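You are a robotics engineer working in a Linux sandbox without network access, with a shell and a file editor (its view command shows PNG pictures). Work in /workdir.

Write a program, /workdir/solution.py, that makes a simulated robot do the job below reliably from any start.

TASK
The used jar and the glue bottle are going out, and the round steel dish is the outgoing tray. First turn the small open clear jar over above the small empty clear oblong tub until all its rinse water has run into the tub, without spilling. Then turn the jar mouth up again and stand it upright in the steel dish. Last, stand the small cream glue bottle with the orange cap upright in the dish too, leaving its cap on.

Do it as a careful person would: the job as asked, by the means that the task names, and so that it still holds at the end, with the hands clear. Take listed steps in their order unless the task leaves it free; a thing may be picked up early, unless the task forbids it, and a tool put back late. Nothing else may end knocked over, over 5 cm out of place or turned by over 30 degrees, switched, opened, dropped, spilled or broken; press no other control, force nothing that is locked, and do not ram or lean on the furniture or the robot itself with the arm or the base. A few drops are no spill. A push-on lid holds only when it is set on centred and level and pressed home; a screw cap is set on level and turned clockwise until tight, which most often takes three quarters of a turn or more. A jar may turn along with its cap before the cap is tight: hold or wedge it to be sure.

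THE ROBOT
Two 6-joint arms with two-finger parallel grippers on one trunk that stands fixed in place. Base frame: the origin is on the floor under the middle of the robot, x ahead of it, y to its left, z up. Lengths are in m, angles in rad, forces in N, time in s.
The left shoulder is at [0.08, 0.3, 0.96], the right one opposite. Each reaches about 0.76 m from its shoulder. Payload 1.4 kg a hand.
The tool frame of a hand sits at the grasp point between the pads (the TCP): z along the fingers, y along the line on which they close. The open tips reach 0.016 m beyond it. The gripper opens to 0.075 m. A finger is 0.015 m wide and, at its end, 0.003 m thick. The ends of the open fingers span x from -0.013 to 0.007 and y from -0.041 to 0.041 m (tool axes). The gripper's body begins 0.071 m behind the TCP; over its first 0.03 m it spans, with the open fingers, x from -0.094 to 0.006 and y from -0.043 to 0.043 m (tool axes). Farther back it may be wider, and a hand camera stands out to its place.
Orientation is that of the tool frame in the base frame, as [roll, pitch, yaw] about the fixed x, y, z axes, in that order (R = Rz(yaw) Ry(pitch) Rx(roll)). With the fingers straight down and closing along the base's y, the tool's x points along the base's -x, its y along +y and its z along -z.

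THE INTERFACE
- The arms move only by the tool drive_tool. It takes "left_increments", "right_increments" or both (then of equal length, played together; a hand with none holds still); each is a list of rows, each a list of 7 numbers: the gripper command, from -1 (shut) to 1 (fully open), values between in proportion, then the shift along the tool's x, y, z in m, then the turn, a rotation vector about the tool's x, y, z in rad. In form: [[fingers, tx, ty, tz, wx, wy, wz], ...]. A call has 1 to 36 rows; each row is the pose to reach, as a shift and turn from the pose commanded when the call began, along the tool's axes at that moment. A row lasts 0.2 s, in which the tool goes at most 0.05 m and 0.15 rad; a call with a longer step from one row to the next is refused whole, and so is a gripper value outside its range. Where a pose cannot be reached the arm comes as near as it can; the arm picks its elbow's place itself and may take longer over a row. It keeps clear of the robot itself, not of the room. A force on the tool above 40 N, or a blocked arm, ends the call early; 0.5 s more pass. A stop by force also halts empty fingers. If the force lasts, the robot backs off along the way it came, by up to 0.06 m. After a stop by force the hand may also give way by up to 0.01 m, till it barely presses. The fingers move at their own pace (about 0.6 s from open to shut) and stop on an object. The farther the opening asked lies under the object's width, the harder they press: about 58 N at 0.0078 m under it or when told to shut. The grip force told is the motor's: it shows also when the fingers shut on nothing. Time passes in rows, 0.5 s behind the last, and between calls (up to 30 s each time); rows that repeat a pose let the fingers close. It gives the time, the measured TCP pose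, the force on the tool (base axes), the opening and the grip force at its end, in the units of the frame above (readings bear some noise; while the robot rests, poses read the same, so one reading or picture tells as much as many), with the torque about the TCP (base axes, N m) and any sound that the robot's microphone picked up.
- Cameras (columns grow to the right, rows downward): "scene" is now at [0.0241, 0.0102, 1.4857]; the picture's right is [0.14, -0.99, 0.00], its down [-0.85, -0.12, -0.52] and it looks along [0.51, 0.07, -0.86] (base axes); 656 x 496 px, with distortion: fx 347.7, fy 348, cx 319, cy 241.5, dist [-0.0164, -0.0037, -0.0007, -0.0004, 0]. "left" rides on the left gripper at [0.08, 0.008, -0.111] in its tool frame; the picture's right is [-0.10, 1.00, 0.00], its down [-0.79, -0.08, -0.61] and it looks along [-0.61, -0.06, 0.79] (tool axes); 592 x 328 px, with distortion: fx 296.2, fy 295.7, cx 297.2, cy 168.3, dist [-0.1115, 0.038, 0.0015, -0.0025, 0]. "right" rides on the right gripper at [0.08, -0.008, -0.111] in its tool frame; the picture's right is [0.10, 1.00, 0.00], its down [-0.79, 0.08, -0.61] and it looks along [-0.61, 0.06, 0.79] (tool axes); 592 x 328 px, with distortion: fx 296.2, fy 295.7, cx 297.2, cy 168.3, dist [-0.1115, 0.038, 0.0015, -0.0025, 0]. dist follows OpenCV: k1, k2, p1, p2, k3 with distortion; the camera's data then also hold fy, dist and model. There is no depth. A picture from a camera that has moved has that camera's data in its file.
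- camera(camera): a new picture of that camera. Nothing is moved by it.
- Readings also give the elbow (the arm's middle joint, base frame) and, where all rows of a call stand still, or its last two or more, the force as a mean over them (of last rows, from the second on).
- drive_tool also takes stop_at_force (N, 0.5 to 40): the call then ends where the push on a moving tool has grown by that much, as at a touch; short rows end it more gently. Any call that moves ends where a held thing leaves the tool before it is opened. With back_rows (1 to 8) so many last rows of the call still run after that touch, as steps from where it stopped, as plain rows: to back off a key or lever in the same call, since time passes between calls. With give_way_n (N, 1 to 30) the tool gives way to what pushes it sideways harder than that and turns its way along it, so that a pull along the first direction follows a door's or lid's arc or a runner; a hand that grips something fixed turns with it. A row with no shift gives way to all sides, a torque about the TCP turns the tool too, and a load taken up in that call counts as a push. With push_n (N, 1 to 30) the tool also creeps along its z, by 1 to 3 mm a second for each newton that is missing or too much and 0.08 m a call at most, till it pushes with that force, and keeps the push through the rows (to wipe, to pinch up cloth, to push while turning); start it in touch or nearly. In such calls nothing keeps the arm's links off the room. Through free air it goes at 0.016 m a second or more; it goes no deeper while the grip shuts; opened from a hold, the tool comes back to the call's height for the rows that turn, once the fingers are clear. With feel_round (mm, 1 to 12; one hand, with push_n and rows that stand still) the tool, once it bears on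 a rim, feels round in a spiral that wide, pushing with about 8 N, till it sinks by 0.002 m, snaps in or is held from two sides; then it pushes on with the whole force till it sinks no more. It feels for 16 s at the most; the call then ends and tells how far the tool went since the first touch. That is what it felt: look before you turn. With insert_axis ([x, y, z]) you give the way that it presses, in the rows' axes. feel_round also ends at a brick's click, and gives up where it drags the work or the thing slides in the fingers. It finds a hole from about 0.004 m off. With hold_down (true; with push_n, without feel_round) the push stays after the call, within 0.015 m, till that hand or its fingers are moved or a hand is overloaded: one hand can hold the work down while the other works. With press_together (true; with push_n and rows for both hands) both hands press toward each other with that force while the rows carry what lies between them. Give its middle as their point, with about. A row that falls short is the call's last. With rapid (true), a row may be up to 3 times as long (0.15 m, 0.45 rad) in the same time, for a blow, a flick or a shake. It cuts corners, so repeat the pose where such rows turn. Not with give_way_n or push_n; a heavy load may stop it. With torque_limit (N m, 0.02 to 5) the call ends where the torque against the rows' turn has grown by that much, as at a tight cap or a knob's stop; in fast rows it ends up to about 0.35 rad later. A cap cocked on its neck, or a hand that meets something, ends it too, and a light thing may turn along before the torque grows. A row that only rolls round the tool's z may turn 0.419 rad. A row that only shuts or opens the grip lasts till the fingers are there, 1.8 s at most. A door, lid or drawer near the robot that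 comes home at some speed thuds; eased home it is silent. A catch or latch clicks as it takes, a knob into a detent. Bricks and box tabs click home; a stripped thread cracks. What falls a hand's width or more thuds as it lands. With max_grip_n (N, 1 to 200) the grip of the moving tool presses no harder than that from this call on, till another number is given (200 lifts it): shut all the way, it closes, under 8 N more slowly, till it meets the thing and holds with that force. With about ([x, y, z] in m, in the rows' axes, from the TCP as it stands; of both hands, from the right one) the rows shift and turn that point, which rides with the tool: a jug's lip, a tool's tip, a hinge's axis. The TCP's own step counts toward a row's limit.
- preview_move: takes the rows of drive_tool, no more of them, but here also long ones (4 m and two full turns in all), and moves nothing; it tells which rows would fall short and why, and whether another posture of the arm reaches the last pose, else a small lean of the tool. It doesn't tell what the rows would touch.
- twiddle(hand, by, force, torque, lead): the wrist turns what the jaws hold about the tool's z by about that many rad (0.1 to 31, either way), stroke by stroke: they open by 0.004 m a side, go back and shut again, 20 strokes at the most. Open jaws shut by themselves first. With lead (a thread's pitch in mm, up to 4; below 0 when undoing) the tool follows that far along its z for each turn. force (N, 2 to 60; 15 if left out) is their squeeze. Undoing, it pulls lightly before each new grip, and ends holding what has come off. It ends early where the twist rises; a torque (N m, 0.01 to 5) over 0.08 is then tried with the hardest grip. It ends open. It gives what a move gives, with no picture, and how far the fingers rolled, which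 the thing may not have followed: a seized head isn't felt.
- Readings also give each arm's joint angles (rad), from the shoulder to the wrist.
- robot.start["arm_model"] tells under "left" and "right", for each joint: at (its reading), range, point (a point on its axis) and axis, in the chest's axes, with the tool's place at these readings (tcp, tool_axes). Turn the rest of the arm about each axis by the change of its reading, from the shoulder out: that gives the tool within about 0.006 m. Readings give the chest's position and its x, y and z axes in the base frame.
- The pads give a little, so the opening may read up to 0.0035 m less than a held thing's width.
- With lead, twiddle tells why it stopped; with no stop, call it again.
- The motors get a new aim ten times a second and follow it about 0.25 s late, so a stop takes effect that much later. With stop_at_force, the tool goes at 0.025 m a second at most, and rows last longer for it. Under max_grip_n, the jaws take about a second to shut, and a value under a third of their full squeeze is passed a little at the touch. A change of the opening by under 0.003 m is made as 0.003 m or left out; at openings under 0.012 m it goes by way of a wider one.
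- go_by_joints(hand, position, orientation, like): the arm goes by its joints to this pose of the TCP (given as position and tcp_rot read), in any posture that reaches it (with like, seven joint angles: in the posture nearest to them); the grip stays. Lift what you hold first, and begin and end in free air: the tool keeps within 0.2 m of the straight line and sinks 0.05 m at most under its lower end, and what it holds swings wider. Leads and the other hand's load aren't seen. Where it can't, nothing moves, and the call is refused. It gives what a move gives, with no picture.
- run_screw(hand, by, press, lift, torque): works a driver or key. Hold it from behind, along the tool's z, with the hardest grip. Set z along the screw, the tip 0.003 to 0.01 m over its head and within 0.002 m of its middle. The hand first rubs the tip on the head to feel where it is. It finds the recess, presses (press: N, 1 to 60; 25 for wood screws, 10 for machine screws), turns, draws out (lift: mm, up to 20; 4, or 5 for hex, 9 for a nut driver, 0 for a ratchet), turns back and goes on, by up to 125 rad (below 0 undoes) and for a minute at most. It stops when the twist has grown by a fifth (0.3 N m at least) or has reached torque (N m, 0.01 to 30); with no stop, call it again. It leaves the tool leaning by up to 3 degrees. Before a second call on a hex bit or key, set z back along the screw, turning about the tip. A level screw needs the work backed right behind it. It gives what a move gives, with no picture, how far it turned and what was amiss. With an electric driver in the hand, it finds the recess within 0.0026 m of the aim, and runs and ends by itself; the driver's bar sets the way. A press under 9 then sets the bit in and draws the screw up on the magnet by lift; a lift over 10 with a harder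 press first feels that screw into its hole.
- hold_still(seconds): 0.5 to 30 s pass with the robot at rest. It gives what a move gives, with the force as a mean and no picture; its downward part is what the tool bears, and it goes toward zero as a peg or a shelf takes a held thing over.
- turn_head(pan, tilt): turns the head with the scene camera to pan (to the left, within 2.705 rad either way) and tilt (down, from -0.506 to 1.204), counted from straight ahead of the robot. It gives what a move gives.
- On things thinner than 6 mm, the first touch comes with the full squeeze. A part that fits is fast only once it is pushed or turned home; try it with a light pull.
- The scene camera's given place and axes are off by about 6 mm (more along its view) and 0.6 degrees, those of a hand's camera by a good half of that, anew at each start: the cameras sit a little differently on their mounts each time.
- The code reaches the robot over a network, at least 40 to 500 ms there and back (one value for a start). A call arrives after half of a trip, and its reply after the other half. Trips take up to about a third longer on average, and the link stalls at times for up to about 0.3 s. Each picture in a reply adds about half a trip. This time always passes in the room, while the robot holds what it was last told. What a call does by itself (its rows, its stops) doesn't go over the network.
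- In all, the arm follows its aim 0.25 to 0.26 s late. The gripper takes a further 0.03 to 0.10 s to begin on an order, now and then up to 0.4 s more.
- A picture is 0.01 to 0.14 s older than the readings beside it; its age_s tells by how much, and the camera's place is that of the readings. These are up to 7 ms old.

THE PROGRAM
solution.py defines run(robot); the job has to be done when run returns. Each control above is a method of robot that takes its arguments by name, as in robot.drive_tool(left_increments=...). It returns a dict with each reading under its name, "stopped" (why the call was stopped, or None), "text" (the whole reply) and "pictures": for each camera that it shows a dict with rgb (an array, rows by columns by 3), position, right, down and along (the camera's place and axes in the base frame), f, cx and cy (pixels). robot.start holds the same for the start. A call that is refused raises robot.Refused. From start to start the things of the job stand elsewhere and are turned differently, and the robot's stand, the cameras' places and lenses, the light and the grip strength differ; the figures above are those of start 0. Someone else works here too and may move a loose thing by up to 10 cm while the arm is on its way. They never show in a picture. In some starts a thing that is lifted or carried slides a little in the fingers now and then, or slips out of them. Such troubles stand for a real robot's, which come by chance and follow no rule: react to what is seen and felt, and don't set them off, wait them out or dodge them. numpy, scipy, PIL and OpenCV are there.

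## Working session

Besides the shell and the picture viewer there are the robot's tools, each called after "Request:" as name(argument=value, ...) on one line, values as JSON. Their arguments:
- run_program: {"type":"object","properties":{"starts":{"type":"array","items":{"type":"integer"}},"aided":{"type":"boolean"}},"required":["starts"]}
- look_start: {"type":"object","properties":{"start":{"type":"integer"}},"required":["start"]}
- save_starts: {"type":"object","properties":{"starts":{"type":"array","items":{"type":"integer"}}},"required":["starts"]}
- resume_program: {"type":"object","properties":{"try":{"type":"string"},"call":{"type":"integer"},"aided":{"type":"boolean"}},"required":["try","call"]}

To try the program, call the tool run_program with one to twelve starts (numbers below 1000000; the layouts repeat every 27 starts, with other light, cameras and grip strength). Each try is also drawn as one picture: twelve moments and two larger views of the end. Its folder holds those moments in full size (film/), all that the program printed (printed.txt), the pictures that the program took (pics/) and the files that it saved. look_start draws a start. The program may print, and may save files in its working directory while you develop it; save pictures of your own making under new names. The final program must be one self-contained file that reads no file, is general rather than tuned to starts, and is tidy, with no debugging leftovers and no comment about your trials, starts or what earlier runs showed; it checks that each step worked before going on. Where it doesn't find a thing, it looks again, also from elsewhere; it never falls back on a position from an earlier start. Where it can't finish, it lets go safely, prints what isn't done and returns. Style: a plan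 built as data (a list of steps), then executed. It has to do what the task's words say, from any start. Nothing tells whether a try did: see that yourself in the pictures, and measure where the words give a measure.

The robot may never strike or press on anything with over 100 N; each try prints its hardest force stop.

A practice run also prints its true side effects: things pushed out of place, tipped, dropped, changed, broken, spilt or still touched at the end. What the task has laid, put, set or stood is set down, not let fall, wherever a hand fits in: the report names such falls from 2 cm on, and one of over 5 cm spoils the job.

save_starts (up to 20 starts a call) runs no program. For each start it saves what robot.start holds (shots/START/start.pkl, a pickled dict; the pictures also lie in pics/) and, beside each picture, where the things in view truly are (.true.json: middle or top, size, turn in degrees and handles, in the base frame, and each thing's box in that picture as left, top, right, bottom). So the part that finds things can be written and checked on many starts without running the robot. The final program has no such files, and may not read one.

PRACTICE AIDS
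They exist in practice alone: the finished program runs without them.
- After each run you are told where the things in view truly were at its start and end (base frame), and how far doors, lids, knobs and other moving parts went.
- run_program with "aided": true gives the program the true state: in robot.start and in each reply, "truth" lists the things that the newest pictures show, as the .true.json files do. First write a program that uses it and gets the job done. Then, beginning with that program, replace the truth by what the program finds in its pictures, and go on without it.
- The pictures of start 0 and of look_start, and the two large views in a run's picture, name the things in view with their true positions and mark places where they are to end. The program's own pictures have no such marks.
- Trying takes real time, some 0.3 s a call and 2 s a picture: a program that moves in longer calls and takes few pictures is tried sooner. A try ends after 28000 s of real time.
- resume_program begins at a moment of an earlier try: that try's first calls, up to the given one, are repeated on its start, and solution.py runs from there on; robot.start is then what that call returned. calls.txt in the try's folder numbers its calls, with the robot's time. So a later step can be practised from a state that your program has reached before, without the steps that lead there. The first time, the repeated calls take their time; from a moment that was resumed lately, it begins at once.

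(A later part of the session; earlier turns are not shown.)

Request:
run_program(starts=[1000,1001,1002,1003,1004,1005,1006,1007,1008])

```text
start 1000: the program ran to its end; ended at 153 s after 94 calls; force stops 0; side effects: none; picture: runs/033_start1000/film.png
truly, at the start (base frame, m): silica gel jar middle [0.483, 0.181, 0.784], turned 65.0 degrees; dry box middle [0.622, 0.012, 0.77], turned -7.0 degrees; nut dish top [0.433, 0.0, 0.754], turned -179.0 degrees; small glue bottle middle [0.378, 0.168, 0.795], turned -96.0 degrees; grey note card middle [0.433, -0.233, 0.84], its own corners [[0.367, -0.207, 0.746], [0.491, -0.194, 0.745], [0.499, -0.253, 0.935], [0.375, -0.266, 0.937]], 33% lying open; glue bottle cap middle [0.378, 0.168, 0.842], turned -96.0 degrees; duct tape roll middle [0.45, -0.278, 0.824], turned 0.0 degrees; parts leaflet middle [0.493, -0.203, 0.849], its own corners [[0.361, -0.185, 0.744], [0.561, -0.293, 0.744], [0.564, -0.294, 0.954], [0.361, -0.175, 0.954]], 5% lying open; bubble mailer middle [0.493, -0.158, 0.894], its own corners [[0.394, -0.165, 0.744], [0.592, -0.165, 0.744], [0.592, -0.165, 1.044], [0.394, -0.165, 1.044]], 3% lying open; clear tool box middle [0.498, -0.232, 0.805], turned -90.0 degrees; rear blue lid flap middle [0.494, -0.125, 0.83], turned to 258.0 degrees (shut 0.0, open 258.0); near blue lid flap middle [0.502, -0.363, 0.841], turned to 222.0 degrees (shut 0.0, open 222.0); white gauge strip middle [0.468, -0.397, 0.741], its own corners [[0.432, -0.425, 0.74], [0.513, -0.389, 0.74], [0.504, -0.369, 0.74], [0.423, -0.405, 0.74]], 100% lying open; steel parts dish middle [0.433, 0.0, 0.761], turned -179.0 degrees; fuse case middle [0.605, -0.244, 0.774], turned -90.0 degrees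; nozzle pack middle [0.678, 0.178, 0.749], turned -8.0 degrees
truly, at the end (base frame, m): silica gel jar middle [0.416, -0.021, 0.798], turned 39.0 degrees; dry box middle [0.622, 0.012, 0.77], turned -7.0 degrees; nut dish top [0.433, 0.0, 0.754], turned -179.0 degrees; small glue bottle middle [0.457, 0.022, 0.809], turned 89.0 degrees; grey note card middle [0.433, -0.233, 0.84], its own corners [[0.367, -0.207, 0.746], [0.491, -0.194, 0.745], [0.499, -0.253, 0.935], [0.375, -0.266, 0.937]], 33% lying open; duct tape roll middle [0.45, -0.278, 0.824], turned 0.0 degrees; parts leaflet middle [0.493, -0.203, 0.849], its own corners [[0.361, -0.185, 0.744], [0.561, -0.293, 0.744], [0.564, -0.294, 0.954], [0.361, -0.175, 0.954]], 5% lying open; bubble mailer middle [0.493, -0.158, 0.894], its own corners [[0.394, -0.165, 0.744], [0.592, -0.165, 0.744], [0.592, -0.165, 1.044], [0.394, -0.165, 1.044]], 3% lying open; clear tool box middle [0.498, -0.232, 0.805], turned -90.0 degrees; rear blue lid flap middle [0.494, -0.125, 0.83], turned to 258.0 degrees (shut 0.0, open 258.0); near blue lid flap middle [0.502, -0.363, 0.841], turned to 222.0 degrees (shut 0.0, open 222.0); white gauge strip middle [0.468, -0.397, 0.741], its own corners [[0.432, -0.425, 0.74], [0.513, -0.389, 0.74], [0.504, -0.369, 0.74], [0.423, -0.405, 0.74]], 100% lying open; glue bottle cap middle [0.457, 0.022, 0.856], turned 89.0 degrees; steel parts dish middle [0.433, 0.0, 0.761], turned -179.0 degrees; nozzle pack middle [0.678, 0.178, 0.749], turned -8.0 degrees; big laptop escape key middle [0.554, -0.499, 0.76], slid to -0.0 (shut 0.0, open 0.002)
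truly, parts that move: rear blue lid flap turns from 0 (shut) to 258 (open) degrees: 258 at the start, 258 to 258 on the way, 258 at the end; near blue lid flap turns from 0 (shut) to 222 (open) degrees: 222 at the start, 222 to 222 on the way, 222 at the end; small printer start button slides from 0 (shut) to 2 (open) mm: -0 at the start, -0 to -0 on the way, -0 at the end; small printer arm slides from 6 (shut) to -130 (open) mm: -0 at the start, -0 to -0 on the way, -0 at the end; small printer head slides from -90 (shut) to 20 (open) mm: 0 at the start, 0 to 0 on the way, 0 at the end; big laptop escape key slides from 0 (shut) to 2 (open) mm: -0 at the start, -0 to -0 on the way, -0 at the end
Done: the jar is emptied and stands in the dish with the glue bottle.

start 1001: the program ran to its end; ended at 280 s after 154 calls; force stops 0; side effects: none; picture: runs/033_start1001/film.png
truly, at the start (base frame, m): silica gel jar middle [0.563, 0.148, 0.784], turned -140.0 degrees; dry box middle [0.615, -0.045, 0.77], turned -110.0 degrees; nut dish top [0.402, -0.019, 0.754], turned 6.0 degrees; small glue bottle middle [0.423, 0.116, 0.795], turned 47.0 degrees; grey note card middle [0.434, -0.286, 0.841], its own corners [[0.368, -0.264, 0.746], [0.492, -0.252, 0.744], [0.499, -0.303, 0.938], [0.375, -0.314, 0.939]], 30% lying open; duct tape roll middle [0.45, -0.328, 0.824], turned 0.0 degrees; glue bottle cap middle [0.423, 0.116, 0.842], turned 47.0 degrees; parts leaflet middle [0.493, -0.253, 0.849], its own corners [[0.361, -0.235, 0.744], [0.561, -0.343, 0.744], [0.565, -0.344, 0.954], [0.361, -0.225, 0.954]], 6% lying open; bubble mailer middle [0.493, -0.208, 0.894], its own corners [[0.394, -0.215, 0.744], [0.592, -0.215, 0.744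], [0.592, -0.215, 1.044], [0.394, -0.215, 1.044]], 3% lying open; clear tool box middle [0.498, -0.282, 0.805], turned -90.0 degrees; near blue lid flap middle [0.502, -0.413, 0.841], turned to 222.0 degrees (shut 0.0, open 222.0); rear blue lid flap middle [0.494, -0.175, 0.83], turned to 258.0 degrees (shut 0.0, open 258.0); white gauge strip middle [0.468, -0.447, 0.741], its own corners [[0.432, -0.475, 0.74], [0.513, -0.439, 0.74], [0.504, -0.419, 0.74], [0.423, -0.455, 0.74]], 100% lying open; steel parts dish middle [0.402, -0.019, 0.761], turned 6.0 degrees; nozzle pack middle [0.678, 0.128, 0.749], turned -8.0 degrees; big laptop escape key middle [0.554, -0.549, 0.76], slid to -0.0 (shut 0.0, open 0.002)
truly, at the end (base frame, m): silica gel jar middle [0.42, -0.006, 0.798], turned -19.0 degrees; dry box middle [0.615, -0.045, 0.77], turned -110.0 degrees; nut dish top [0.402, -0.019, 0.754], turned 6.0 degrees; small glue bottle middle [0.373, -0.041, 0.809], turned -160.0 degrees; grey note card middle [0.434, -0.286, 0.841], its own corners [[0.368, -0.264, 0.746], [0.492, -0.252, 0.744], [0.499, -0.303, 0.938], [0.375, -0.314, 0.939]], 30% lying open; duct tape roll middle [0.45, -0.328, 0.824], turned 0.0 degrees; parts leaflet middle [0.493, -0.253, 0.849], its own corners [[0.361, -0.235, 0.744], [0.561, -0.343, 0.744], [0.565, -0.344, 0.954], [0.361, -0.225, 0.954]], 6% lying open; bubble mailer middle [0.493, -0.208, 0.894], its own corners [[0.394, -0.215, 0.744], [0.592, -0.215, 0.744], [0.592, -0.215, 1.044], [0.394, -0.215, 1.044]], 3% lying open; clear tool box middle [0.498, -0.282, 0.805], turned -90.0 degrees; near blue lid flap middle [0.502, -0.413, 0.841], turned to 222.0 degrees (shut 0.0, open 222.0); rear blue lid flap middle [0.494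, -0.175, 0.83], turned to 258.0 degrees (shut 0.0, open 258.0); white gauge strip middle [0.468, -0.447, 0.741], its own corners [[0.432, -0.475, 0.74], [0.513, -0.439, 0.74], [0.504, -0.419, 0.74], [0.423, -0.455, 0.74]], 100% lying open; glue bottle cap middle [0.373, -0.041, 0.856], turned -160.0 degrees; steel parts dish middle [0.402, -0.019, 0.761], turned 6.0 degrees; big laptop escape key middle [0.554, -0.549, 0.76], slid to -0.0 (shut 0.0, open 0.002); big laptop s key middle [0.504, -0.6, 0.76], slid to -0.0 (shut 0.0, open 0.002)
truly, parts that move: near blue lid flap turns from 0 (shut) to 222 (open) degrees: 222 at the start, 222 to 222 on the way, 222 at the end; rear blue lid flap turns from 0 (shut) to 258 (open) degrees: 258 at the start, 258 to 258 on the way, 258 at the end; big laptop escape key slides from 0 (shut) to 2 (open) mm: -0 at the start, -0 to -0 on the way, -0 at the end; small printer start button slides from 0 (shut) to 2 (open) mm: -0 at the start, -0 to -0 on the way, -0 at the end; small printer arm slides from 6 (shut) to -130 (open) mm: -0 at the start, -0 to -0 on the way, -0 at the end; small printer head slides from -90 (shut) to 20 (open) mm: 0 at the start, 0 to 0 on the way, 0 at the end; big laptop s key slides from 0 (shut) to 2 (open) mm: -0 at the start, -0 to -0 on the way, -0 at the end
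Trouble while trying to take the glue bottle: the bottle slid in the fingers
Trouble while trying to take the glue bottle: the bottle slid in the fingers
Done: the jar is emptied and stands in the dish with the glue bottle.

start 1002: the program ran to its end; ended at 192 s after 95 calls; force stops 0; side effects: none; picture: runs/033_start1002/film.png
truly, at the start (base frame, m): silica gel jar middle [0.521, 0.186, 0.784], turned 64.0 degrees; dry box middle [0.627, -0.008, 0.77], turned -104.0 degrees; nut dish top [0.392, 0.003, 0.754], turned -71.0 degrees; small glue bottle middle [0.419, 0.156, 0.795], turned 111.0 degrees; grey note card middle [0.434, -0.287, 0.841], its own corners [[0.368, -0.265, 0.746], [0.492, -0.253, 0.744], [0.499, -0.303, 0.938], [0.375, -0.314, 0.939]], 29% lying open; glue bottle cap middle [0.419, 0.156, 0.842], turned 111.0 degrees; duct tape roll middle [0.45, -0.328, 0.824], turned 0.0 degrees; parts leaflet middle [0.493, -0.253, 0.849], its own corners [[0.361, -0.235, 0.744], [0.561, -0.343, 0.744], [0.564, -0.344, 0.954], [0.361, -0.225, 0.954]], 5% lying open; bubble mailer middle [0.493, -0.208, 0.894], its own corners [[0.394, -0.215, 0.744], [0.592, -0.215, 0.744], [0.592, -0.215, 1.044], [0.394, -0.215, 1.044]], 3% lying open; clear tool box middle [0.498, -0.282, 0.805], turned -90.0 degrees; near blue lid flap middle [0.502, -0.413, 0.841], turned to 222.0 degrees (shut 0.0, open 222.0); rear blue lid flap middle [0.494, -0.175, 0.83], turned to 258.0 degrees (shut 0.0, open 258.0); white gauge strip middle [0.468, -0.447, 0.741], its own corners [[0.432, -0.475, 0.74], [0.513, -0.439, 0.74], [0.504, -0.419, 0.74], [0.423, -0.455, 0.74]], 100% lying open; steel parts dish middle [0.392, 0.003, 0.761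], turned -71.0 degrees; nozzle pack middle [0.678, 0.128, 0.749], turned -8.0 degrees; big laptop s key middle [0.504, -0.6, 0.76], slid to -0.0 (shut 0.0, open 0.002)
truly, at the end (base frame, m): silica gel jar middle [0.407, 0.019, 0.798], turned -169.0 degrees; dry box middle [0.627, -0.008, 0.77], turned -104.0 degrees; nut dish top [0.392, 0.003, 0.754], turned -71.0 degrees; small glue bottle middle [0.365, -0.025, 0.809], turned -98.0 degrees; grey note card middle [0.434, -0.287, 0.841], its own corners [[0.368, -0.265, 0.746], [0.492, -0.253, 0.744], [0.499, -0.303, 0.938], [0.375, -0.314, 0.939]], 29% lying open; duct tape roll middle [0.45, -0.328, 0.824], turned 0.0 degrees; parts leaflet middle [0.493, -0.253, 0.849], its own corners [[0.361, -0.235, 0.744], [0.561, -0.343, 0.744], [0.564, -0.344, 0.954], [0.361, -0.225, 0.954]], 5% lying open; bubble mailer middle [0.493, -0.208, 0.894], its own corners [[0.394, -0.215, 0.744], [0.592, -0.215, 0.744], [0.592, -0.215, 1.044], [0.394, -0.215, 1.044]], 3% lying open; clear tool box middle [0.498, -0.282, 0.805], turned -90.0 degrees; near blue lid flap middle [0.502, -0.413, 0.841], turned to 222.0 degrees (shut 0.0, open 222.0); rear blue lid flap middle [0.494, -0.175, 0.83], turned to 258.0 degrees (shut 0.0, open 258.0); white gauge strip middle [0.468, -0.447, 0.741], its own corners [[0.432, -0.475, 0.74], [0.513, -0.439, 0.74], [0.504, -0.419, 0.74], [0.423, -0.455, 0.74]], 100% lying open; glue bottle cap middle [0.365, -0.025, 0.856], turned -98.0 degrees; steel parts dish middle [0.392, 0.003, 0.761], turned -71.0 degrees; big laptop s key middle [0.504, -0.6, 0.76], slid to -0.0 (shut 0.0, open 0.002); nozzle pack middle [0.678, 0.128, 0.749], turned -8.0 degrees
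truly, parts that move: near blue lid flap turns from 0 (shut) to 222 (open) degrees: 222 at the start, 222 to 222 on the way, 222 at the end; rear blue lid flap turns from 0 (shut) to 258 (open) degrees: 258 at the start, 258 to 258 on the way, 258 at the end; big laptop s key slides from 0 (shut) to 2 (open) mm: -0 at the start, -0 to -0 on the way, -0 at the end; small printer start button slides from 0 (shut) to 2 (open) mm: -0 at the start, -0 to -0 on the way, -0 at the end; small printer arm slides from 6 (shut) to -130 (open) mm: -0 at the start, -0 to -0 on the way, -0 at the end; small printer head slides from -90 (shut) to 20 (open) mm: 0 at the start, 0 to 0 on the way, 0 at the end; big laptop space key slides from 0 (shut) to 2 (open) mm: -0 at the start, -0 to -0 on the way, -0 at the end
Done: the jar is emptied and stands in the dish with the glue bottle.

start 1003: the program ran to its end; ended at 165 s after 98 calls; force stops 0; side effects: none; picture: runs/033_start1003/film.png
truly, at the start (base frame, m): silica gel jar middle [0.545, 0.175, 0.784], turned -104.0 degrees; dry box middle [0.613, -0.008, 0.77], turned 178.0 degrees; nut dish top [0.385, 0.044, 0.754], turned 112.0 degrees; small glue bottle middle [0.394, 0.251, 0.795], turned -86.0 degrees; glue bottle cap middle [0.394, 0.251, 0.842], turned -86.0 degrees; grey note card middle [0.434, -0.233, 0.84], its own corners [[0.368, -0.207, 0.746], [0.492, -0.195, 0.745], [0.5, -0.254, 0.936], [0.376, -0.265, 0.937]], 33% lying open; duct tape roll middle [0.45, -0.278, 0.824], turned 0.0 degrees; parts leaflet middle [0.493, -0.203, 0.849], its own corners [[0.361, -0.185, 0.744], [0.561, -0.293, 0.744], [0.565, -0.294, 0.954], [0.361, -0.175, 0.954]], 5% lying open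; bubble mailer middle [0.493, -0.158, 0.894], its own corners [[0.394, -0.165, 0.744], [0.592, -0.165, 0.744], [0.592, -0.165, 1.044], [0.394, -0.165, 1.044]], 3% lying open; clear tool box middle [0.498, -0.232, 0.805], turned -90.0 degrees; rear blue lid flap middle [0.494, -0.125, 0.83], turned to 258.0 degrees (shut 0.0, open 258.0); near blue lid flap middle [0.502, -0.363, 0.841], turned to 222.0 degrees (shut 0.0, open 222.0); white gauge strip middle [0.468, -0.397, 0.741], its own corners [[0.432, -0.425, 0.74], [0.513, -0.389, 0.74], [0.504, -0.369, 0.74], [0.423, -0.405, 0.74]], 100% lying open; steel parts dish middle [0.385, 0.044, 0.761], turned 112.0 degrees; fuse case middle [0.605, -0.244, 0.774], turned -90.0 degrees; nozzle pack middle [0.678, 0.178, 0.749], turned -8.0 degrees
truly, at the end (base frame, m): silica gel jar middle [0.375, 0.023, 0.798], turned -138.0 degrees; dry box middle [0.613, -0.008, 0.77], turned 178.0 degrees; nut dish top [0.385, 0.044, 0.754], turned 112.0 degrees; small glue bottle middle [0.404, 0.072, 0.809], turned 83.0 degrees; grey note card middle [0.434, -0.233, 0.84], its own corners [[0.368, -0.207, 0.746], [0.492, -0.195, 0.745], [0.5, -0.253, 0.935], [0.376, -0.265, 0.937]], 33% lying open; duct tape roll middle [0.45, -0.278, 0.824], turned 0.0 degrees; parts leaflet middle [0.493, -0.203, 0.849], its own corners [[0.361, -0.185, 0.744], [0.561, -0.293, 0.744], [0.565, -0.294, 0.954], [0.361, -0.175, 0.954]], 6% lying open; bubble mailer middle [0.493, -0.158, 0.894], its own corners [[0.394, -0.165, 0.744], [0.592, -0.165, 0.744], [0.592, -0.165, 1.044], [0.394, -0.165, 1.044]], 3% lying open; clear tool box middle [0.498, -0.232, 0.805], turned -90.0 degrees; rear blue lid flap middle [0.494, -0.125, 0.83],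 turned to 258.0 degrees (shut 0.0, open 258.0); near blue lid flap middle [0.502, -0.363, 0.841], turned to 222.0 degrees (shut 0.0, open 222.0); glue bottle cap middle [0.404, 0.072, 0.856], turned 83.0 degrees; white gauge strip middle [0.468, -0.397, 0.741], its own corners [[0.432, -0.425, 0.74], [0.513, -0.389, 0.74], [0.504, -0.369, 0.74], [0.423, -0.405, 0.74]], 100% lying open; steel parts dish middle [0.385, 0.044, 0.761], turned 112.0 degrees; nozzle pack middle [0.678, 0.178, 0.749], turned -8.0 degrees; big laptop escape key middle [0.554, -0.499, 0.76], slid to -0.0 (shut 0.0, open 0.002)
truly, parts that move: rear blue lid flap turns from 0 (shut) to 258 (open) degrees: 258 at the start, 258 to 258 on the way, 258 at the end; near blue lid flap turns from 0 (shut) to 222 (open) degrees: 222 at the start, 222 to 222 on the way, 222 at the end; small printer start button slides from 0 (shut) to 2 (open) mm: -0 at the start, -0 to -0 on the way, -0 at the end; small printer arm slides from 6 (shut) to -130 (open) mm: -0 at the start, -0 to -0 on the way, -0 at the end; small printer head slides from -90 (shut) to 20 (open) mm: 0 at the start, 0 to 0 on the way, 0 at the end; big laptop escape key slides from 0 (shut) to 2 (open) mm: -0 at the start, -0 to -0 on the way, -0 at the end; big laptop s key slides from 0 (shut) to 2 (open) mm: -0 at the start, -0 to -0 on the way, -0 at the end
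Done: the jar is emptied and stands in the dish with the glue bottle.

start 1004: the program ran to its end; ended at 177 s after 95 calls; force stops 0; side effects: none; picture: runs/033_start1004/film.png
truly, at the start (base frame, m): silica gel jar middle [0.436, 0.235, 0.784], turned -38.0 degrees; dry box middle [0.603, 0.055, 0.77], turned 143.0 degrees; nut dish top [0.396, 0.021, 0.754], turned 160.0 degrees; small glue bottle middle [0.359, 0.154, 0.795], turned 138.0 degrees; grey note card middle [0.433, -0.232, 0.839], its own corners [[0.367, -0.204, 0.746], [0.491, -0.192, 0.745], [0.499, -0.254, 0.934], [0.375, -0.266, 0.936]], 35% lying open; glue bottle cap middle [0.359, 0.154, 0.842], turned 138.0 degrees; duct tape roll middle [0.45, -0.278, 0.824], turned 0.0 degrees; parts leaflet middle [0.493, -0.203, 0.849], its own corners [[0.361, -0.185, 0.744], [0.561, -0.293, 0.744], [0.565, -0.294, 0.954], [0.361, -0.175, 0.954]], 6% lying open; bubble mailer middle [0.493, -0.158, 0.894], its own corners [[0.394, -0.165, 0.744], [0.592, -0.165, 0.744], [0.592, -0.165, 1.044], [0.394, -0.165, 1.044]], 3% lying open; clear tool box middle [0.498, -0.232, 0.805], turned -90.0 degrees; near blue lid flap middle [0.502, -0.363, 0.841], turned to 222.0 degrees (shut 0.0, open 222.0); rear blue lid flap middle [0.494, -0.125, 0.83], turned to 258.0 degrees (shut 0.0, open 258.0); white gauge strip middle [0.468, -0.397, 0.741], its own corners [[0.432, -0.425, 0.74], [0.513, -0.389, 0.74], [0.504, -0.369, 0.74], [0.423, -0.405, 0.74]], 100% lying open; steel parts dish middle [0.396, 0.021, 0.761], turned 160.0 degrees; nozzle pack middle [0.678, 0.178, 0.749], turned -8.0 degrees; big laptop escape key middle [0.554, -0.499, 0.76], slid to -0.0 (shut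 0.0, open 0.002)
truly, at the end (base frame, m): silica gel jar middle [0.388, 0.003, 0.798], turned -78.0 degrees; dry box middle [0.603, 0.055, 0.77], turned 143.0 degrees; nut dish top [0.396, 0.021, 0.754], turned 160.0 degrees; small glue bottle middle [0.414, 0.056, 0.809], turned -74.0 degrees; grey note card middle [0.432, -0.225, 0.836], its own corners [[0.365, -0.191, 0.746], [0.49, -0.179, 0.745], [0.499, -0.255, 0.929], [0.375, -0.266, 0.931]], 42% lying open; duct tape roll middle [0.45, -0.278, 0.824], turned 0.0 degrees; parts leaflet middle [0.493, -0.203, 0.849], its own corners [[0.361, -0.185, 0.744], [0.561, -0.293, 0.744], [0.564, -0.294, 0.954], [0.361, -0.173, 0.954]], 6% lying open; bubble mailer middle [0.493, -0.158, 0.894], its own corners [[0.394, -0.165, 0.744], [0.592, -0.165, 0.744], [0.592, -0.165, 1.044], [0.394, -0.165, 1.044]], 3% lying open; clear tool box middle [0.498, -0.232, 0.805], turned -90.0 degrees; near blue lid flap middle [0.502, -0.363, 0.841], turned to 222.0 degrees (shut 0.0, open 222.0); rear blue lid flap middle [0.494, -0.125, 0.83], turned to 258.0 degrees (shut 0.0, open 258.0); glue bottle cap middle [0.414, 0.056, 0.856], turned -74.0 degrees; white gauge strip middle [0.468, -0.397, 0.741], its own corners [[0.432, -0.425, 0.74], [0.513, -0.389, 0.74], [0.504, -0.369, 0.74], [0.423, -0.405, 0.74]], 100% lying open; steel parts dish middle [0.396, 0.021, 0.761], turned 160.0 degrees; nozzle pack middle [0.678, 0.178, 0.749], turned -8.0 degrees; big laptop escape key middle [0.554, -0.499, 0.76], slid to -0.0 (shut 0.0, open 0.002)
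truly, parts that move: near blue lid flap turns from 0 (shut) to 222 (open) degrees: 222 at the start, 222 to 222 on the way, 222 at the end; rear blue lid flap turns from 0 (shut) to 258 (open) degrees: 258 at the start, 258 to 258 on the way, 258 at the end; big laptop escape key slides from 0 (shut) to 2 (open) mm: -0 at the start, -0 to -0 on the way, -0 at the end; small printer start button slides from 0 (shut) to 2 (open) mm: -0 at the start, -0 to -0 on the way, -0 at the end; small printer arm slides from 6 (shut) to -130 (open) mm: -0 at the start, -0 to -0 on the way, -0 at the end; small printer head slides from -90 (shut) to 20 (open) mm: 0 at the start, 0 to 0 on the way, 0 at the end; big laptop s key slides from 0 (shut) to 2 (open) mm: -0 at the start, -0 to -0 on the way, -0 at the end
Done: the jar is emptied and stands in the dish with the glue bottle.

start 1005: the program ran to its end; ended at 224 s after 132 calls; force stops 0; side effects: none; picture: runs/033_start1005/film.png
truly, at the start (base frame, m): silica gel jar middle [0.557, 0.164, 0.784], turned 131.0 degrees; dry box middle [0.605, -0.095, 0.77], turned -19.0 degrees; nut dish top [0.397, -0.058, 0.754], turned -162.0 degrees; small glue bottle middle [0.413, 0.142, 0.795], turned 104.0 degrees; grey note card middle [0.433, -0.287, 0.841], its own corners [[0.368, -0.265, 0.746], [0.492, -0.254, 0.744], [0.498, -0.303, 0.938], [0.374, -0.314, 0.939]], 28% lying open; duct tape roll middle [0.45, -0.328, 0.824], turned 0.0 degrees; glue bottle cap middle [0.413, 0.142, 0.842], turned 104.0 degrees; parts leaflet middle [0.493, -0.253, 0.849], its own corners [[0.361, -0.235, 0.744], [0.561, -0.343, 0.744], [0.564, -0.344, 0.954], [0.361, -0.225, 0.954]], 5% lying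 open; bubble mailer middle [0.493, -0.208, 0.894], its own corners [[0.394, -0.215, 0.744], [0.592, -0.215, 0.744], [0.592, -0.215, 1.044], [0.394, -0.215, 1.044]], 3% lying open; clear tool box middle [0.498, -0.282, 0.805], turned -90.0 degrees; near blue lid flap middle [0.502, -0.413, 0.841], turned to 222.0 degrees (shut 0.0, open 222.0); rear blue lid flap middle [0.494, -0.175, 0.83], turned to 258.0 degrees (shut 0.0, open 258.0); white gauge strip middle [0.468, -0.447, 0.741], its own corners [[0.432, -0.475, 0.74], [0.513, -0.439, 0.74], [0.504, -0.419, 0.74], [0.423, -0.455, 0.74]], 100% lying open; steel parts dish middle [0.397, -0.058, 0.761], turned -162.0 degrees; nozzle pack middle [0.678, 0.128, 0.749], turned -8.0 degrees; big laptop s key middle [0.504, -0.6, 0.76], slid to -0.0 (shut 0.0, open 0.002)
truly, at the end (base frame, m): silica gel jar middle [0.385, -0.079, 0.798], turned -47.0 degrees; dry box middle [0.605, -0.095, 0.77], turned -19.0 degrees; nut dish top [0.397, -0.058, 0.754], turned -162.0 degrees; small glue bottle middle [0.42, -0.025, 0.809], turned 79.0 degrees; grey note card middle [0.433, -0.287, 0.841], its own corners [[0.368, -0.265, 0.746], [0.492, -0.254, 0.744], [0.498, -0.303, 0.938], [0.374, -0.314, 0.939]], 28% lying open; duct tape roll middle [0.45, -0.328, 0.824], turned 0.0 degrees; parts leaflet middle [0.493, -0.253, 0.849], its own corners [[0.361, -0.235, 0.744], [0.561, -0.343, 0.744], [0.564, -0.344, 0.954], [0.361, -0.225, 0.954]], 5% lying open; bubble mailer middle [0.493, -0.208, 0.894], its own corners [[0.394, -0.215, 0.744], [0.592, -0.215, 0.744], [0.592, -0.215, 1.044], [0.394, -0.215, 1.044]], 3% lying open; clear tool box middle [0.498, -0.282, 0.805], turned -90.0 degrees; near blue lid flap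 middle [0.502, -0.413, 0.841], turned to 222.0 degrees (shut 0.0, open 222.0); rear blue lid flap middle [0.494, -0.175, 0.83], turned to 258.0 degrees (shut 0.0, open 258.0); white gauge strip middle [0.468, -0.447, 0.741], its own corners [[0.432, -0.475, 0.74], [0.513, -0.439, 0.74], [0.504, -0.419, 0.74], [0.423, -0.455, 0.74]], 100% lying open; steel parts dish middle [0.397, -0.058, 0.761], turned -162.0 degrees; glue bottle cap middle [0.42, -0.025, 0.856], turned 79.0 degrees; big laptop s key middle [0.504, -0.6, 0.76], slid to -0.0 (shut 0.0, open 0.002); nozzle pack middle [0.678, 0.128, 0.749], turned -8.0 degrees
truly, parts that move: near blue lid flap turns from 0 (shut) to 222 (open) degrees: 222 at the start, 222 to 222 on the way, 222 at the end; rear blue lid flap turns from 0 (shut) to 258 (open) degrees: 258 at the start, 258 to 258 on the way, 258 at the end; big laptop s key slides from 0 (shut) to 2 (open) mm: -0 at the start, -0 to -0 on the way, -0 at the end; small printer arm slides from 6 (shut) to -130 (open) mm: -0 at the start, -0 to -0 on the way, -0 at the end; small printer head slides from -90 (shut) to 20 (open) mm: 0 at the start, 0 to 0 on the way, 0 at the end
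Trouble while trying to take the jar: something holds the arm back
Done: the jar is emptied and stands in the dish with the glue bottle.

start 1006: the program ran to its end; ended at 174 s after 100 calls; force stops 0; side effects: none; picture: runs/033_start1006/film.png
truly, at the start (base frame, m): silica gel jar middle [0.38, 0.171, 0.784], turned 72.0 degrees; dry box middle [0.544, -0.001, 0.77], turned -117.0 degrees; nut dish top [0.341, -0.009, 0.754], turned -127.0 degrees; small glue bottle middle [0.275, 0.184, 0.795], turned 114.0 degrees; near blue lid flap middle [0.452, -0.363, 0.841], turned to 222.0 degrees (shut 0.0, open 222.0); duct tape roll middle [0.4, -0.278, 0.824], turned 0.0 degrees; white gauge strip middle [0.418, -0.397, 0.741], its own corners [[0.382, -0.425, 0.74], [0.463, -0.389, 0.74], [0.454, -0.369, 0.74], [0.373, -0.405, 0.74]], 100% lying open; glue bottle cap middle [0.275, 0.184, 0.842], turned 114.0 degrees; grey note card middle [0.383, -0.238, 0.842], its own corners [[0.318, -0.217, 0.745], [0.442, -0.207, 0.744], [0.447, -0.253, 0.939], [0.323, -0.263, 0.94]], 27% lying open; big laptop s key middle [0.454, -0.55, 0.76], slid to -0.0 (shut 0.0, open 0.002); clear tool box middle [0.448, -0.232, 0.805], turned -90.0 degrees; big laptop power button middle [0.524, -0.513, 0.76], slid to -0.0 (shut 0.0, open 0.001); parts leaflet middle [0.443, -0.203, 0.849], its own corners [[0.311, -0.185, 0.744], [0.511, -0.293, 0.744], [0.514, -0.294, 0.954], [0.311, -0.175, 0.954]], 5% lying open; big laptop space key middle [0.419, -0.618, 0.76], slid to -0.0 (shut 0.0, open 0.002); bubble mailer middle [0.443, -0.158, 0.894], its own corners [[0.344, -0.165, 0.744], [0.542, -0.165, 0.744], [0.542, -0.165, 1.044], [0.344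, -0.165, 1.044]], 3% lying open; big laptop middle [0.43, -0.663, 0.751], turned -89.0 degrees
truly, at the end (base frame, m): silica gel jar middle [0.326, -0.023, 0.798], turned 46.0 degrees; dry box middle [0.544, -0.001, 0.77], turned -117.0 degrees; nut dish top [0.341, -0.009, 0.754], turned -127.0 degrees; small glue bottle middle [0.373, 0.02, 0.809], turned 98.0 degrees; near blue lid flap middle [0.452, -0.363, 0.841], turned to 222.0 degrees (shut 0.0, open 222.0); duct tape roll middle [0.4, -0.278, 0.824], turned 0.0 degrees; white gauge strip middle [0.418, -0.397, 0.741], its own corners [[0.382, -0.425, 0.74], [0.463, -0.389, 0.74], [0.454, -0.369, 0.74], [0.373, -0.405, 0.74]], 100% lying open; grey note card middle [0.383, -0.238, 0.842], its own corners [[0.318, -0.217, 0.745], [0.442, -0.207, 0.744], [0.447, -0.253, 0.939], [0.323, -0.263, 0.94]], 27% lying open; big laptop s key middle [0.454, -0.55, 0.76], slid to -0.0 (shut 0.0, open 0.002); clear tool box middle [0.448, -0.232, 0.805], turned -90.0 degrees; big laptop power button middle [0.524, -0.513, 0.76], slid to -0.0 (shut 0.0, open 0.001); parts leaflet middle [0.443, -0.203, 0.849], its own corners [[0.311, -0.185, 0.744], [0.511, -0.293, 0.744], [0.514, -0.294, 0.954], [0.311, -0.175, 0.954]], 5% lying open; big laptop space key middle [0.419, -0.618, 0.76], slid to -0.0 (shut 0.0, open 0.002); bubble mailer middle [0.443, -0.158, 0.894], its own corners [[0.344, -0.165, 0.744], [0.542, -0.165, 0.744], [0.542, -0.165, 1.044], [0.344, -0.165, 1.044]], 3% lying open; big laptop middle [0.43, -0.663, 0.751], turned -89.0 degrees; glue bottle cap middle [0.373, 0.02, 0.856], turned 98.0 degrees
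truly, parts that move: near blue lid flap turns from 0 (shut) to 222 (open) degrees: 222 at the start, 222 to 222 on the way, 222 at the end; big laptop s key slides from 0 (shut) to 2 (open) mm: -0 at the start, -0 to -0 on the way, -0 at the end; big laptop power button slides from 0 (shut) to 1 (open) mm: -0 at the start, -0 to -0 on the way, -0 at the end; big laptop space key slides from 0 (shut) to 2 (open) mm: -0 at the start, -0 to -0 on the way, -0 at the end; rear blue lid flap turns from 0 (shut) to 258 (open) degrees: 258 at the start, 258 to 258 on the way, 258 at the end
Done: the jar is emptied and stands in the dish with the glue bottle.

start 1007: the program ran to its end; ended at 230 s after 129 calls; force stops 0; side effects: none; picture: runs/033_start1007/film.png
truly, at the start (base frame, m): silica gel jar middle [0.488, 0.161, 0.784], turned -174.0 degrees; dry box middle [0.568, -0.068, 0.77], turned -112.0 degrees; nut dish top [0.365, -0.068, 0.754], turned 119.0 degrees; small glue bottle middle [0.429, 0.087, 0.795], turned -27.0 degrees; grey note card middle [0.382, -0.285, 0.84], its own corners [[0.316, -0.262, 0.746], [0.441, -0.249, 0.744], [0.448, -0.303, 0.937], [0.324, -0.315, 0.938]], 30% lying open; duct tape roll middle [0.4, -0.328, 0.824], turned 0.0 degrees; parts leaflet middle [0.443, -0.253, 0.849], its own corners [[0.311, -0.235, 0.744], [0.511, -0.343, 0.744], [0.515, -0.344, 0.954], [0.311, -0.225, 0.954]], 5% lying open; bubble mailer middle [0.443, -0.208, 0.894], its own corners [[0.344, -0.215, 0.744], [0.542, -0.215, 0.744], [0.542, -0.215, 1.044], [0.344, -0.215, 1.044]], 3% lying open; clear tool box middle [0.448, -0.282, 0.805], turned -90.0 degrees; near blue lid flap middle [0.452, -0.413, 0.841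], turned to 222.0 degrees (shut 0.0, open 222.0); rear blue lid flap middle [0.444, -0.175, 0.83], turned to 258.0 degrees (shut 0.0, open 258.0); glue bottle cap middle [0.429, 0.087, 0.842], turned -27.0 degrees; white gauge strip middle [0.418, -0.447, 0.741], its own corners [[0.382, -0.475, 0.74], [0.463, -0.439, 0.74], [0.454, -0.419, 0.74], [0.373, -0.455, 0.74]], 100% lying open; steel parts dish middle [0.365, -0.068, 0.761], turned 119.0 degrees; nozzle pack middle [0.628, 0.128, 0.749], turned -8.0 degrees; big laptop escape key middle [0.504, -0.549, 0.76], slid to -0.0 (shut 0.0, open 0.002)
truly, at the end (base frame, m): silica gel jar middle [0.348, -0.086, 0.798], turned 150.0 degrees; dry box middle [0.568, -0.068, 0.77], turned -111.0 degrees; nut dish top [0.365, -0.068, 0.754], turned 119.0 degrees; small glue bottle middle [0.395, -0.043, 0.809], turned 150.0 degrees; grey note card middle [0.382, -0.285, 0.84], its own corners [[0.316, -0.262, 0.746], [0.441, -0.249, 0.744], [0.448, -0.303, 0.937], [0.324, -0.315, 0.938]], 30% lying open; duct tape roll middle [0.4, -0.328, 0.824], turned 0.0 degrees; parts leaflet middle [0.443, -0.253, 0.849], its own corners [[0.311, -0.235, 0.744], [0.511, -0.343, 0.744], [0.515, -0.344, 0.954], [0.311, -0.225, 0.954]], 6% lying open; bubble mailer middle [0.443, -0.208, 0.894], its own corners [[0.344, -0.215, 0.744], [0.542, -0.215, 0.744], [0.542, -0.215, 1.044], [0.344, -0.215, 1.044]], 3% lying open; clear tool box middle [0.448, -0.282, 0.805], turned -90.0 degrees; near blue lid flap middle [0.452, -0.413, 0.841], turned to 222.0 degrees (shut 0.0, open 222.0); rear blue lid flap middle [0.444, -0.175, 0.83], turned to 258.0 degrees (shut 0.0, open 258.0); white gauge strip middle [0.418, -0.447, 0.741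], its own corners [[0.382, -0.475, 0.74], [0.463, -0.439, 0.74], [0.454, -0.419, 0.74], [0.373, -0.455, 0.74]], 100% lying open; glue bottle cap middle [0.395, -0.043, 0.856], turned 150.0 degrees; steel parts dish middle [0.365, -0.068, 0.761], turned 119.0 degrees; big laptop escape key middle [0.504, -0.549, 0.76], slid to -0.0 (shut 0.0, open 0.002); nozzle pack middle [0.628, 0.128, 0.749], turned -8.0 degrees
truly, parts that move: near blue lid flap turns from 0 (shut) to 222 (open) degrees: 222 at the start, 222 to 222 on the way, 222 at the end; rear blue lid flap turns from 0 (shut) to 258 (open) degrees: 258 at the start, 258 to 258 on the way, 258 at the end; big laptop escape key slides from 0 (shut) to 2 (open) mm: -0 at the start, -0 to -0 on the way, -0 at the end; small printer start button slides from 0 (shut) to 2 (open) mm: -0 at the start, -0 to -0 on the way, -0 at the end; small printer arm slides from 6 (shut) to -130 (open) mm: -0 at the start, -0 to -0 on the way, -0 at the end; small printer head slides from -90 (shut) to 20 (open) mm: 0 at the start, 0 to 0 on the way, 0 at the end; big laptop s key slides from 0 (shut) to 2 (open) mm: -0 at the start, -0 to -0 on the way, -0 at the end; big laptop power button slides from 0 (shut) to 1 (open) mm: -0 at the start, -0 to -0 on the way, -0 at the end
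Trouble while trying to take the glue bottle: the bottle slid in the fingers
Done: the jar is emptied and stands in the dish with the glue bottle.

start 1008: the program ran to its end; ended at 209 s after 122 calls; force stops 0; side effects: none; picture: runs/033_start1008/film.png
truly, at the start (base frame, m): silica gel jar middle [0.467, 0.16, 0.784], turned -109.0 degrees; dry box middle [0.574, 0.009, 0.77], turned 177.0 degrees; nut dish top [0.335, -0.069, 0.754], turned -94.0 degrees; small glue bottle middle [0.298, 0.18, 0.795], turned -111.0 degrees; grey note card middle [0.382, -0.284, 0.84], its own corners [[0.316, -0.26, 0.746], [0.44, -0.247, 0.745], [0.448, -0.303, 0.936], [0.323, -0.315, 0.938]], 32% lying open; duct tape roll middle [0.4, -0.328, 0.824], turned 0.0 degrees; parts leaflet middle [0.443, -0.253, 0.849], its own corners [[0.311, -0.235, 0.744], [0.511, -0.343, 0.744], [0.515, -0.344, 0.954], [0.311, -0.225, 0.954]], 6% lying open; glue bottle cap middle [0.298, 0.18, 0.842], turned -111.0 degrees; bubble mailer middle [0.443, -0.208, 0.894], its own corners [[0.344, -0.215, 0.744], [0.542, -0.215, 0.744], [0.542, -0.215, 1.044], [0.344, -0.215, 1.044]], 3% lying open; clear tool box middle [0.448, -0.282, 0.805], turned -90.0 degrees; near blue lid flap middle [0.452, -0.413, 0.841], turned to 222.0 degrees (shut 0.0, open 222.0); rear blue lid flap middle [0.444, -0.175, 0.83], turned to 258.0 degrees (shut 0.0, open 258.0); white gauge strip middle [0.418, -0.447, 0.741], its own corners [[0.382, -0.475, 0.74], [0.463, -0.439, 0.74], [0.454, -0.419, 0.74], [0.373, -0.455, 0.74]], 100% lying open; steel parts dish middle [0.335, -0.069, 0.761], turned -94.0 degrees; nozzle pack middle [0.628, 0.128, 0.749], turned -8.0 degrees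; big laptop escape key middle [0.504, -0.549, 0.76], slid to -0.0 (shut 0.0, open 0.002)
truly, at the end (base frame, m): silica gel jar middle [0.319, -0.082, 0.798], turned -151.0 degrees; dry box middle [0.574, 0.009, 0.77], turned 177.0 degrees; nut dish top [0.335, -0.069, 0.754], turned -94.0 degrees; small glue bottle middle [0.364, -0.047, 0.809], turned -126.0 degrees; grey note card middle [0.382, -0.284, 0.84], its own corners [[0.316, -0.26, 0.746], [0.44, -0.247, 0.745], [0.448, -0.303, 0.936], [0.323, -0.315, 0.938]], 32% lying open; duct tape roll middle [0.4, -0.328, 0.824], turned 0.0 degrees; parts leaflet middle [0.443, -0.253, 0.849], its own corners [[0.311, -0.235, 0.744], [0.511, -0.343, 0.744], [0.515, -0.344, 0.954], [0.311, -0.225, 0.954]], 5% lying open; bubble mailer middle [0.443, -0.208, 0.894], its own corners [[0.344, -0.215, 0.744], [0.542, -0.215, 0.744], [0.542, -0.215, 1.044], [0.344, -0.215, 1.044]], 3% lying open; clear tool box middle [0.448, -0.282, 0.805], turned -90.0 degrees; near blue lid flap middle [0.452, -0.413, 0.841], turned to 222.0 degrees (shut 0.0, open 222.0); rear blue lid flap middle [0.444, -0.175, 0.83], turned to 258.0 degrees (shut 0.0, open 258.0); white gauge strip middle [0.418, -0.447, 0.741], its own corners [[0.382, -0.475, 0.74], [0.463, -0.439, 0.74], [0.454, -0.419, 0.74], [0.373, -0.455, 0.74]], 100% lying open; glue bottle cap middle [0.364, -0.047, 0.856], turned -126.0 degrees; steel parts dish middle [0.335, -0.069, 0.761], turned -94.0 degrees; big laptop escape key middle [0.504, -0.549, 0.76], slid to -0.0 (shut 0.0, open 0.002); nozzle pack middle [0.628, 0.128, 0.749], turned -8.0 degrees
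truly, parts that move: near blue lid flap turns from 0 (shut) to 222 (open) degrees: 222 at the start, 222 to 222 on the way, 222 at the end; rear blue lid flap turns from 0 (shut) to 258 (open) degrees: 258 at the start, 258 to 258 on the way, 258 at the end; big laptop escape key slides from 0 (shut) to 2 (open) mm: -0 at the start, -0 to -0 on the way, -0 at the end; small printer start button slides from 0 (shut) to 2 (open) mm: -0 at the start, -0 to -0 on the way, -0 at the end; small printer arm slides from 6 (shut) to -130 (open) mm: -0 at the start, -0 to -0 on the way, -0 at the end; small printer head slides from -90 (shut) to 20 (open) mm: 0 at the start, 0 to 0 on the way, 0 at the end; big laptop s key slides from 0 (shut) to 2 (open) mm: -0 at the start, -0 to -0 on the way, -0 at the end
Trouble while trying to take the glue bottle: the bottle slid in the fingers
Done: the jar is emptied and stands in the dish with the glue bottle.
```

```bash
cd /workdir && ls runs | tail -15 && cat runs/033_start1005/printed.txt && cat runs/033_start1005/calls.txt | head -80 && cmp solution.py final_v19.py && echo same
```

```text
027_start166
027_start167
027_start170
032_start171
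032_start190
032_start194
033_start1000
033_start1001
033_start1002
033_start1003
033_start1004
033_start1005
033_start1006
033_start1007
033_start1008
Trouble while trying to take the jar: something holds the arm back
Done: the jar is emptied and stands in the dish with the glue bottle.
1 1.3 s turn_head
2 1.5 s camera
3 4.8 s drive_tool
4 9.7 s drive_tool
5 9.8 s camera
6 10.7 s camera
7 13.0 s drive_tool
8 13.2 s camera
9 14.7 s drive_tool
10 16.2 s drive_tool
11 16.4 s camera
12 18.7 s drive_tool
13 20.2 s drive_tool
14 21.5 s drive_tool
15 22.8 s drive_tool
16 22.9 s camera
17 24.7 s drive_tool
18 26.0 s drive_tool
19 27.4 s drive_tool
20 27.6 s camera
21 29.8 s drive_tool
22 29.9 s camera
23 31.9 s drive_tool
24 33.0 s hold_still
25 35.7 s drive_tool
26 41.0 s drive_tool
27 41.2 s camera
28 43.1 s drive_tool
29 48.2 s drive_tool
30 48.4 s camera
31 49.2 s camera
32 51.3 s drive_tool
33 52.6 s drive_tool
34 53.9 s drive_tool
35 54.2 s camera
36 56.5 s drive_tool
37 57.8 s drive_tool
38 58.0 s camera
39 59.5 s drive_tool
40 60.9 s drive_tool
41 62.1 s drive_tool
42 62.3 s camera
43 63.8 s drive_tool
44 65.2 s drive_tool
45 66.5 s drive_tool
46 66.6 s camera
47 68.8 s drive_tool
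48 70.2 s drive_tool
49 70.4 s camera
50 72.0 s drive_tool
51 72.2 s camera
52 73.7 s drive_tool
53 73.9 s camera
54 75.8 s drive_tool
55 78.5 s drive_tool
56 78.7 s camera
57 86.4 s drive_tool
58 86.6 s camera
59 87.3 s camera
60 91.8 s drive_tool
61 92.0 s camera
62 92.5 s camera
63 101.0 s drive_tool
64 108.9 s drive_tool
65 116.7 s drive_tool
66 119.0 s drive_tool
67 123.9 s drive_tool
68 131.9 s drive_tool
69 132.1 s camera
70 140.2 s drive_tool
71 140.4 s camera
72 140.7 s camera
73 143.4 s drive_tool
74 144.7 s drive_tool
75 144.8 s camera
76 147.1 s drive_tool
77 148.6 s drive_tool
78 148.8 s camera
79 151.0 s drive_tool
80 152.3 s drive_tool
same
```

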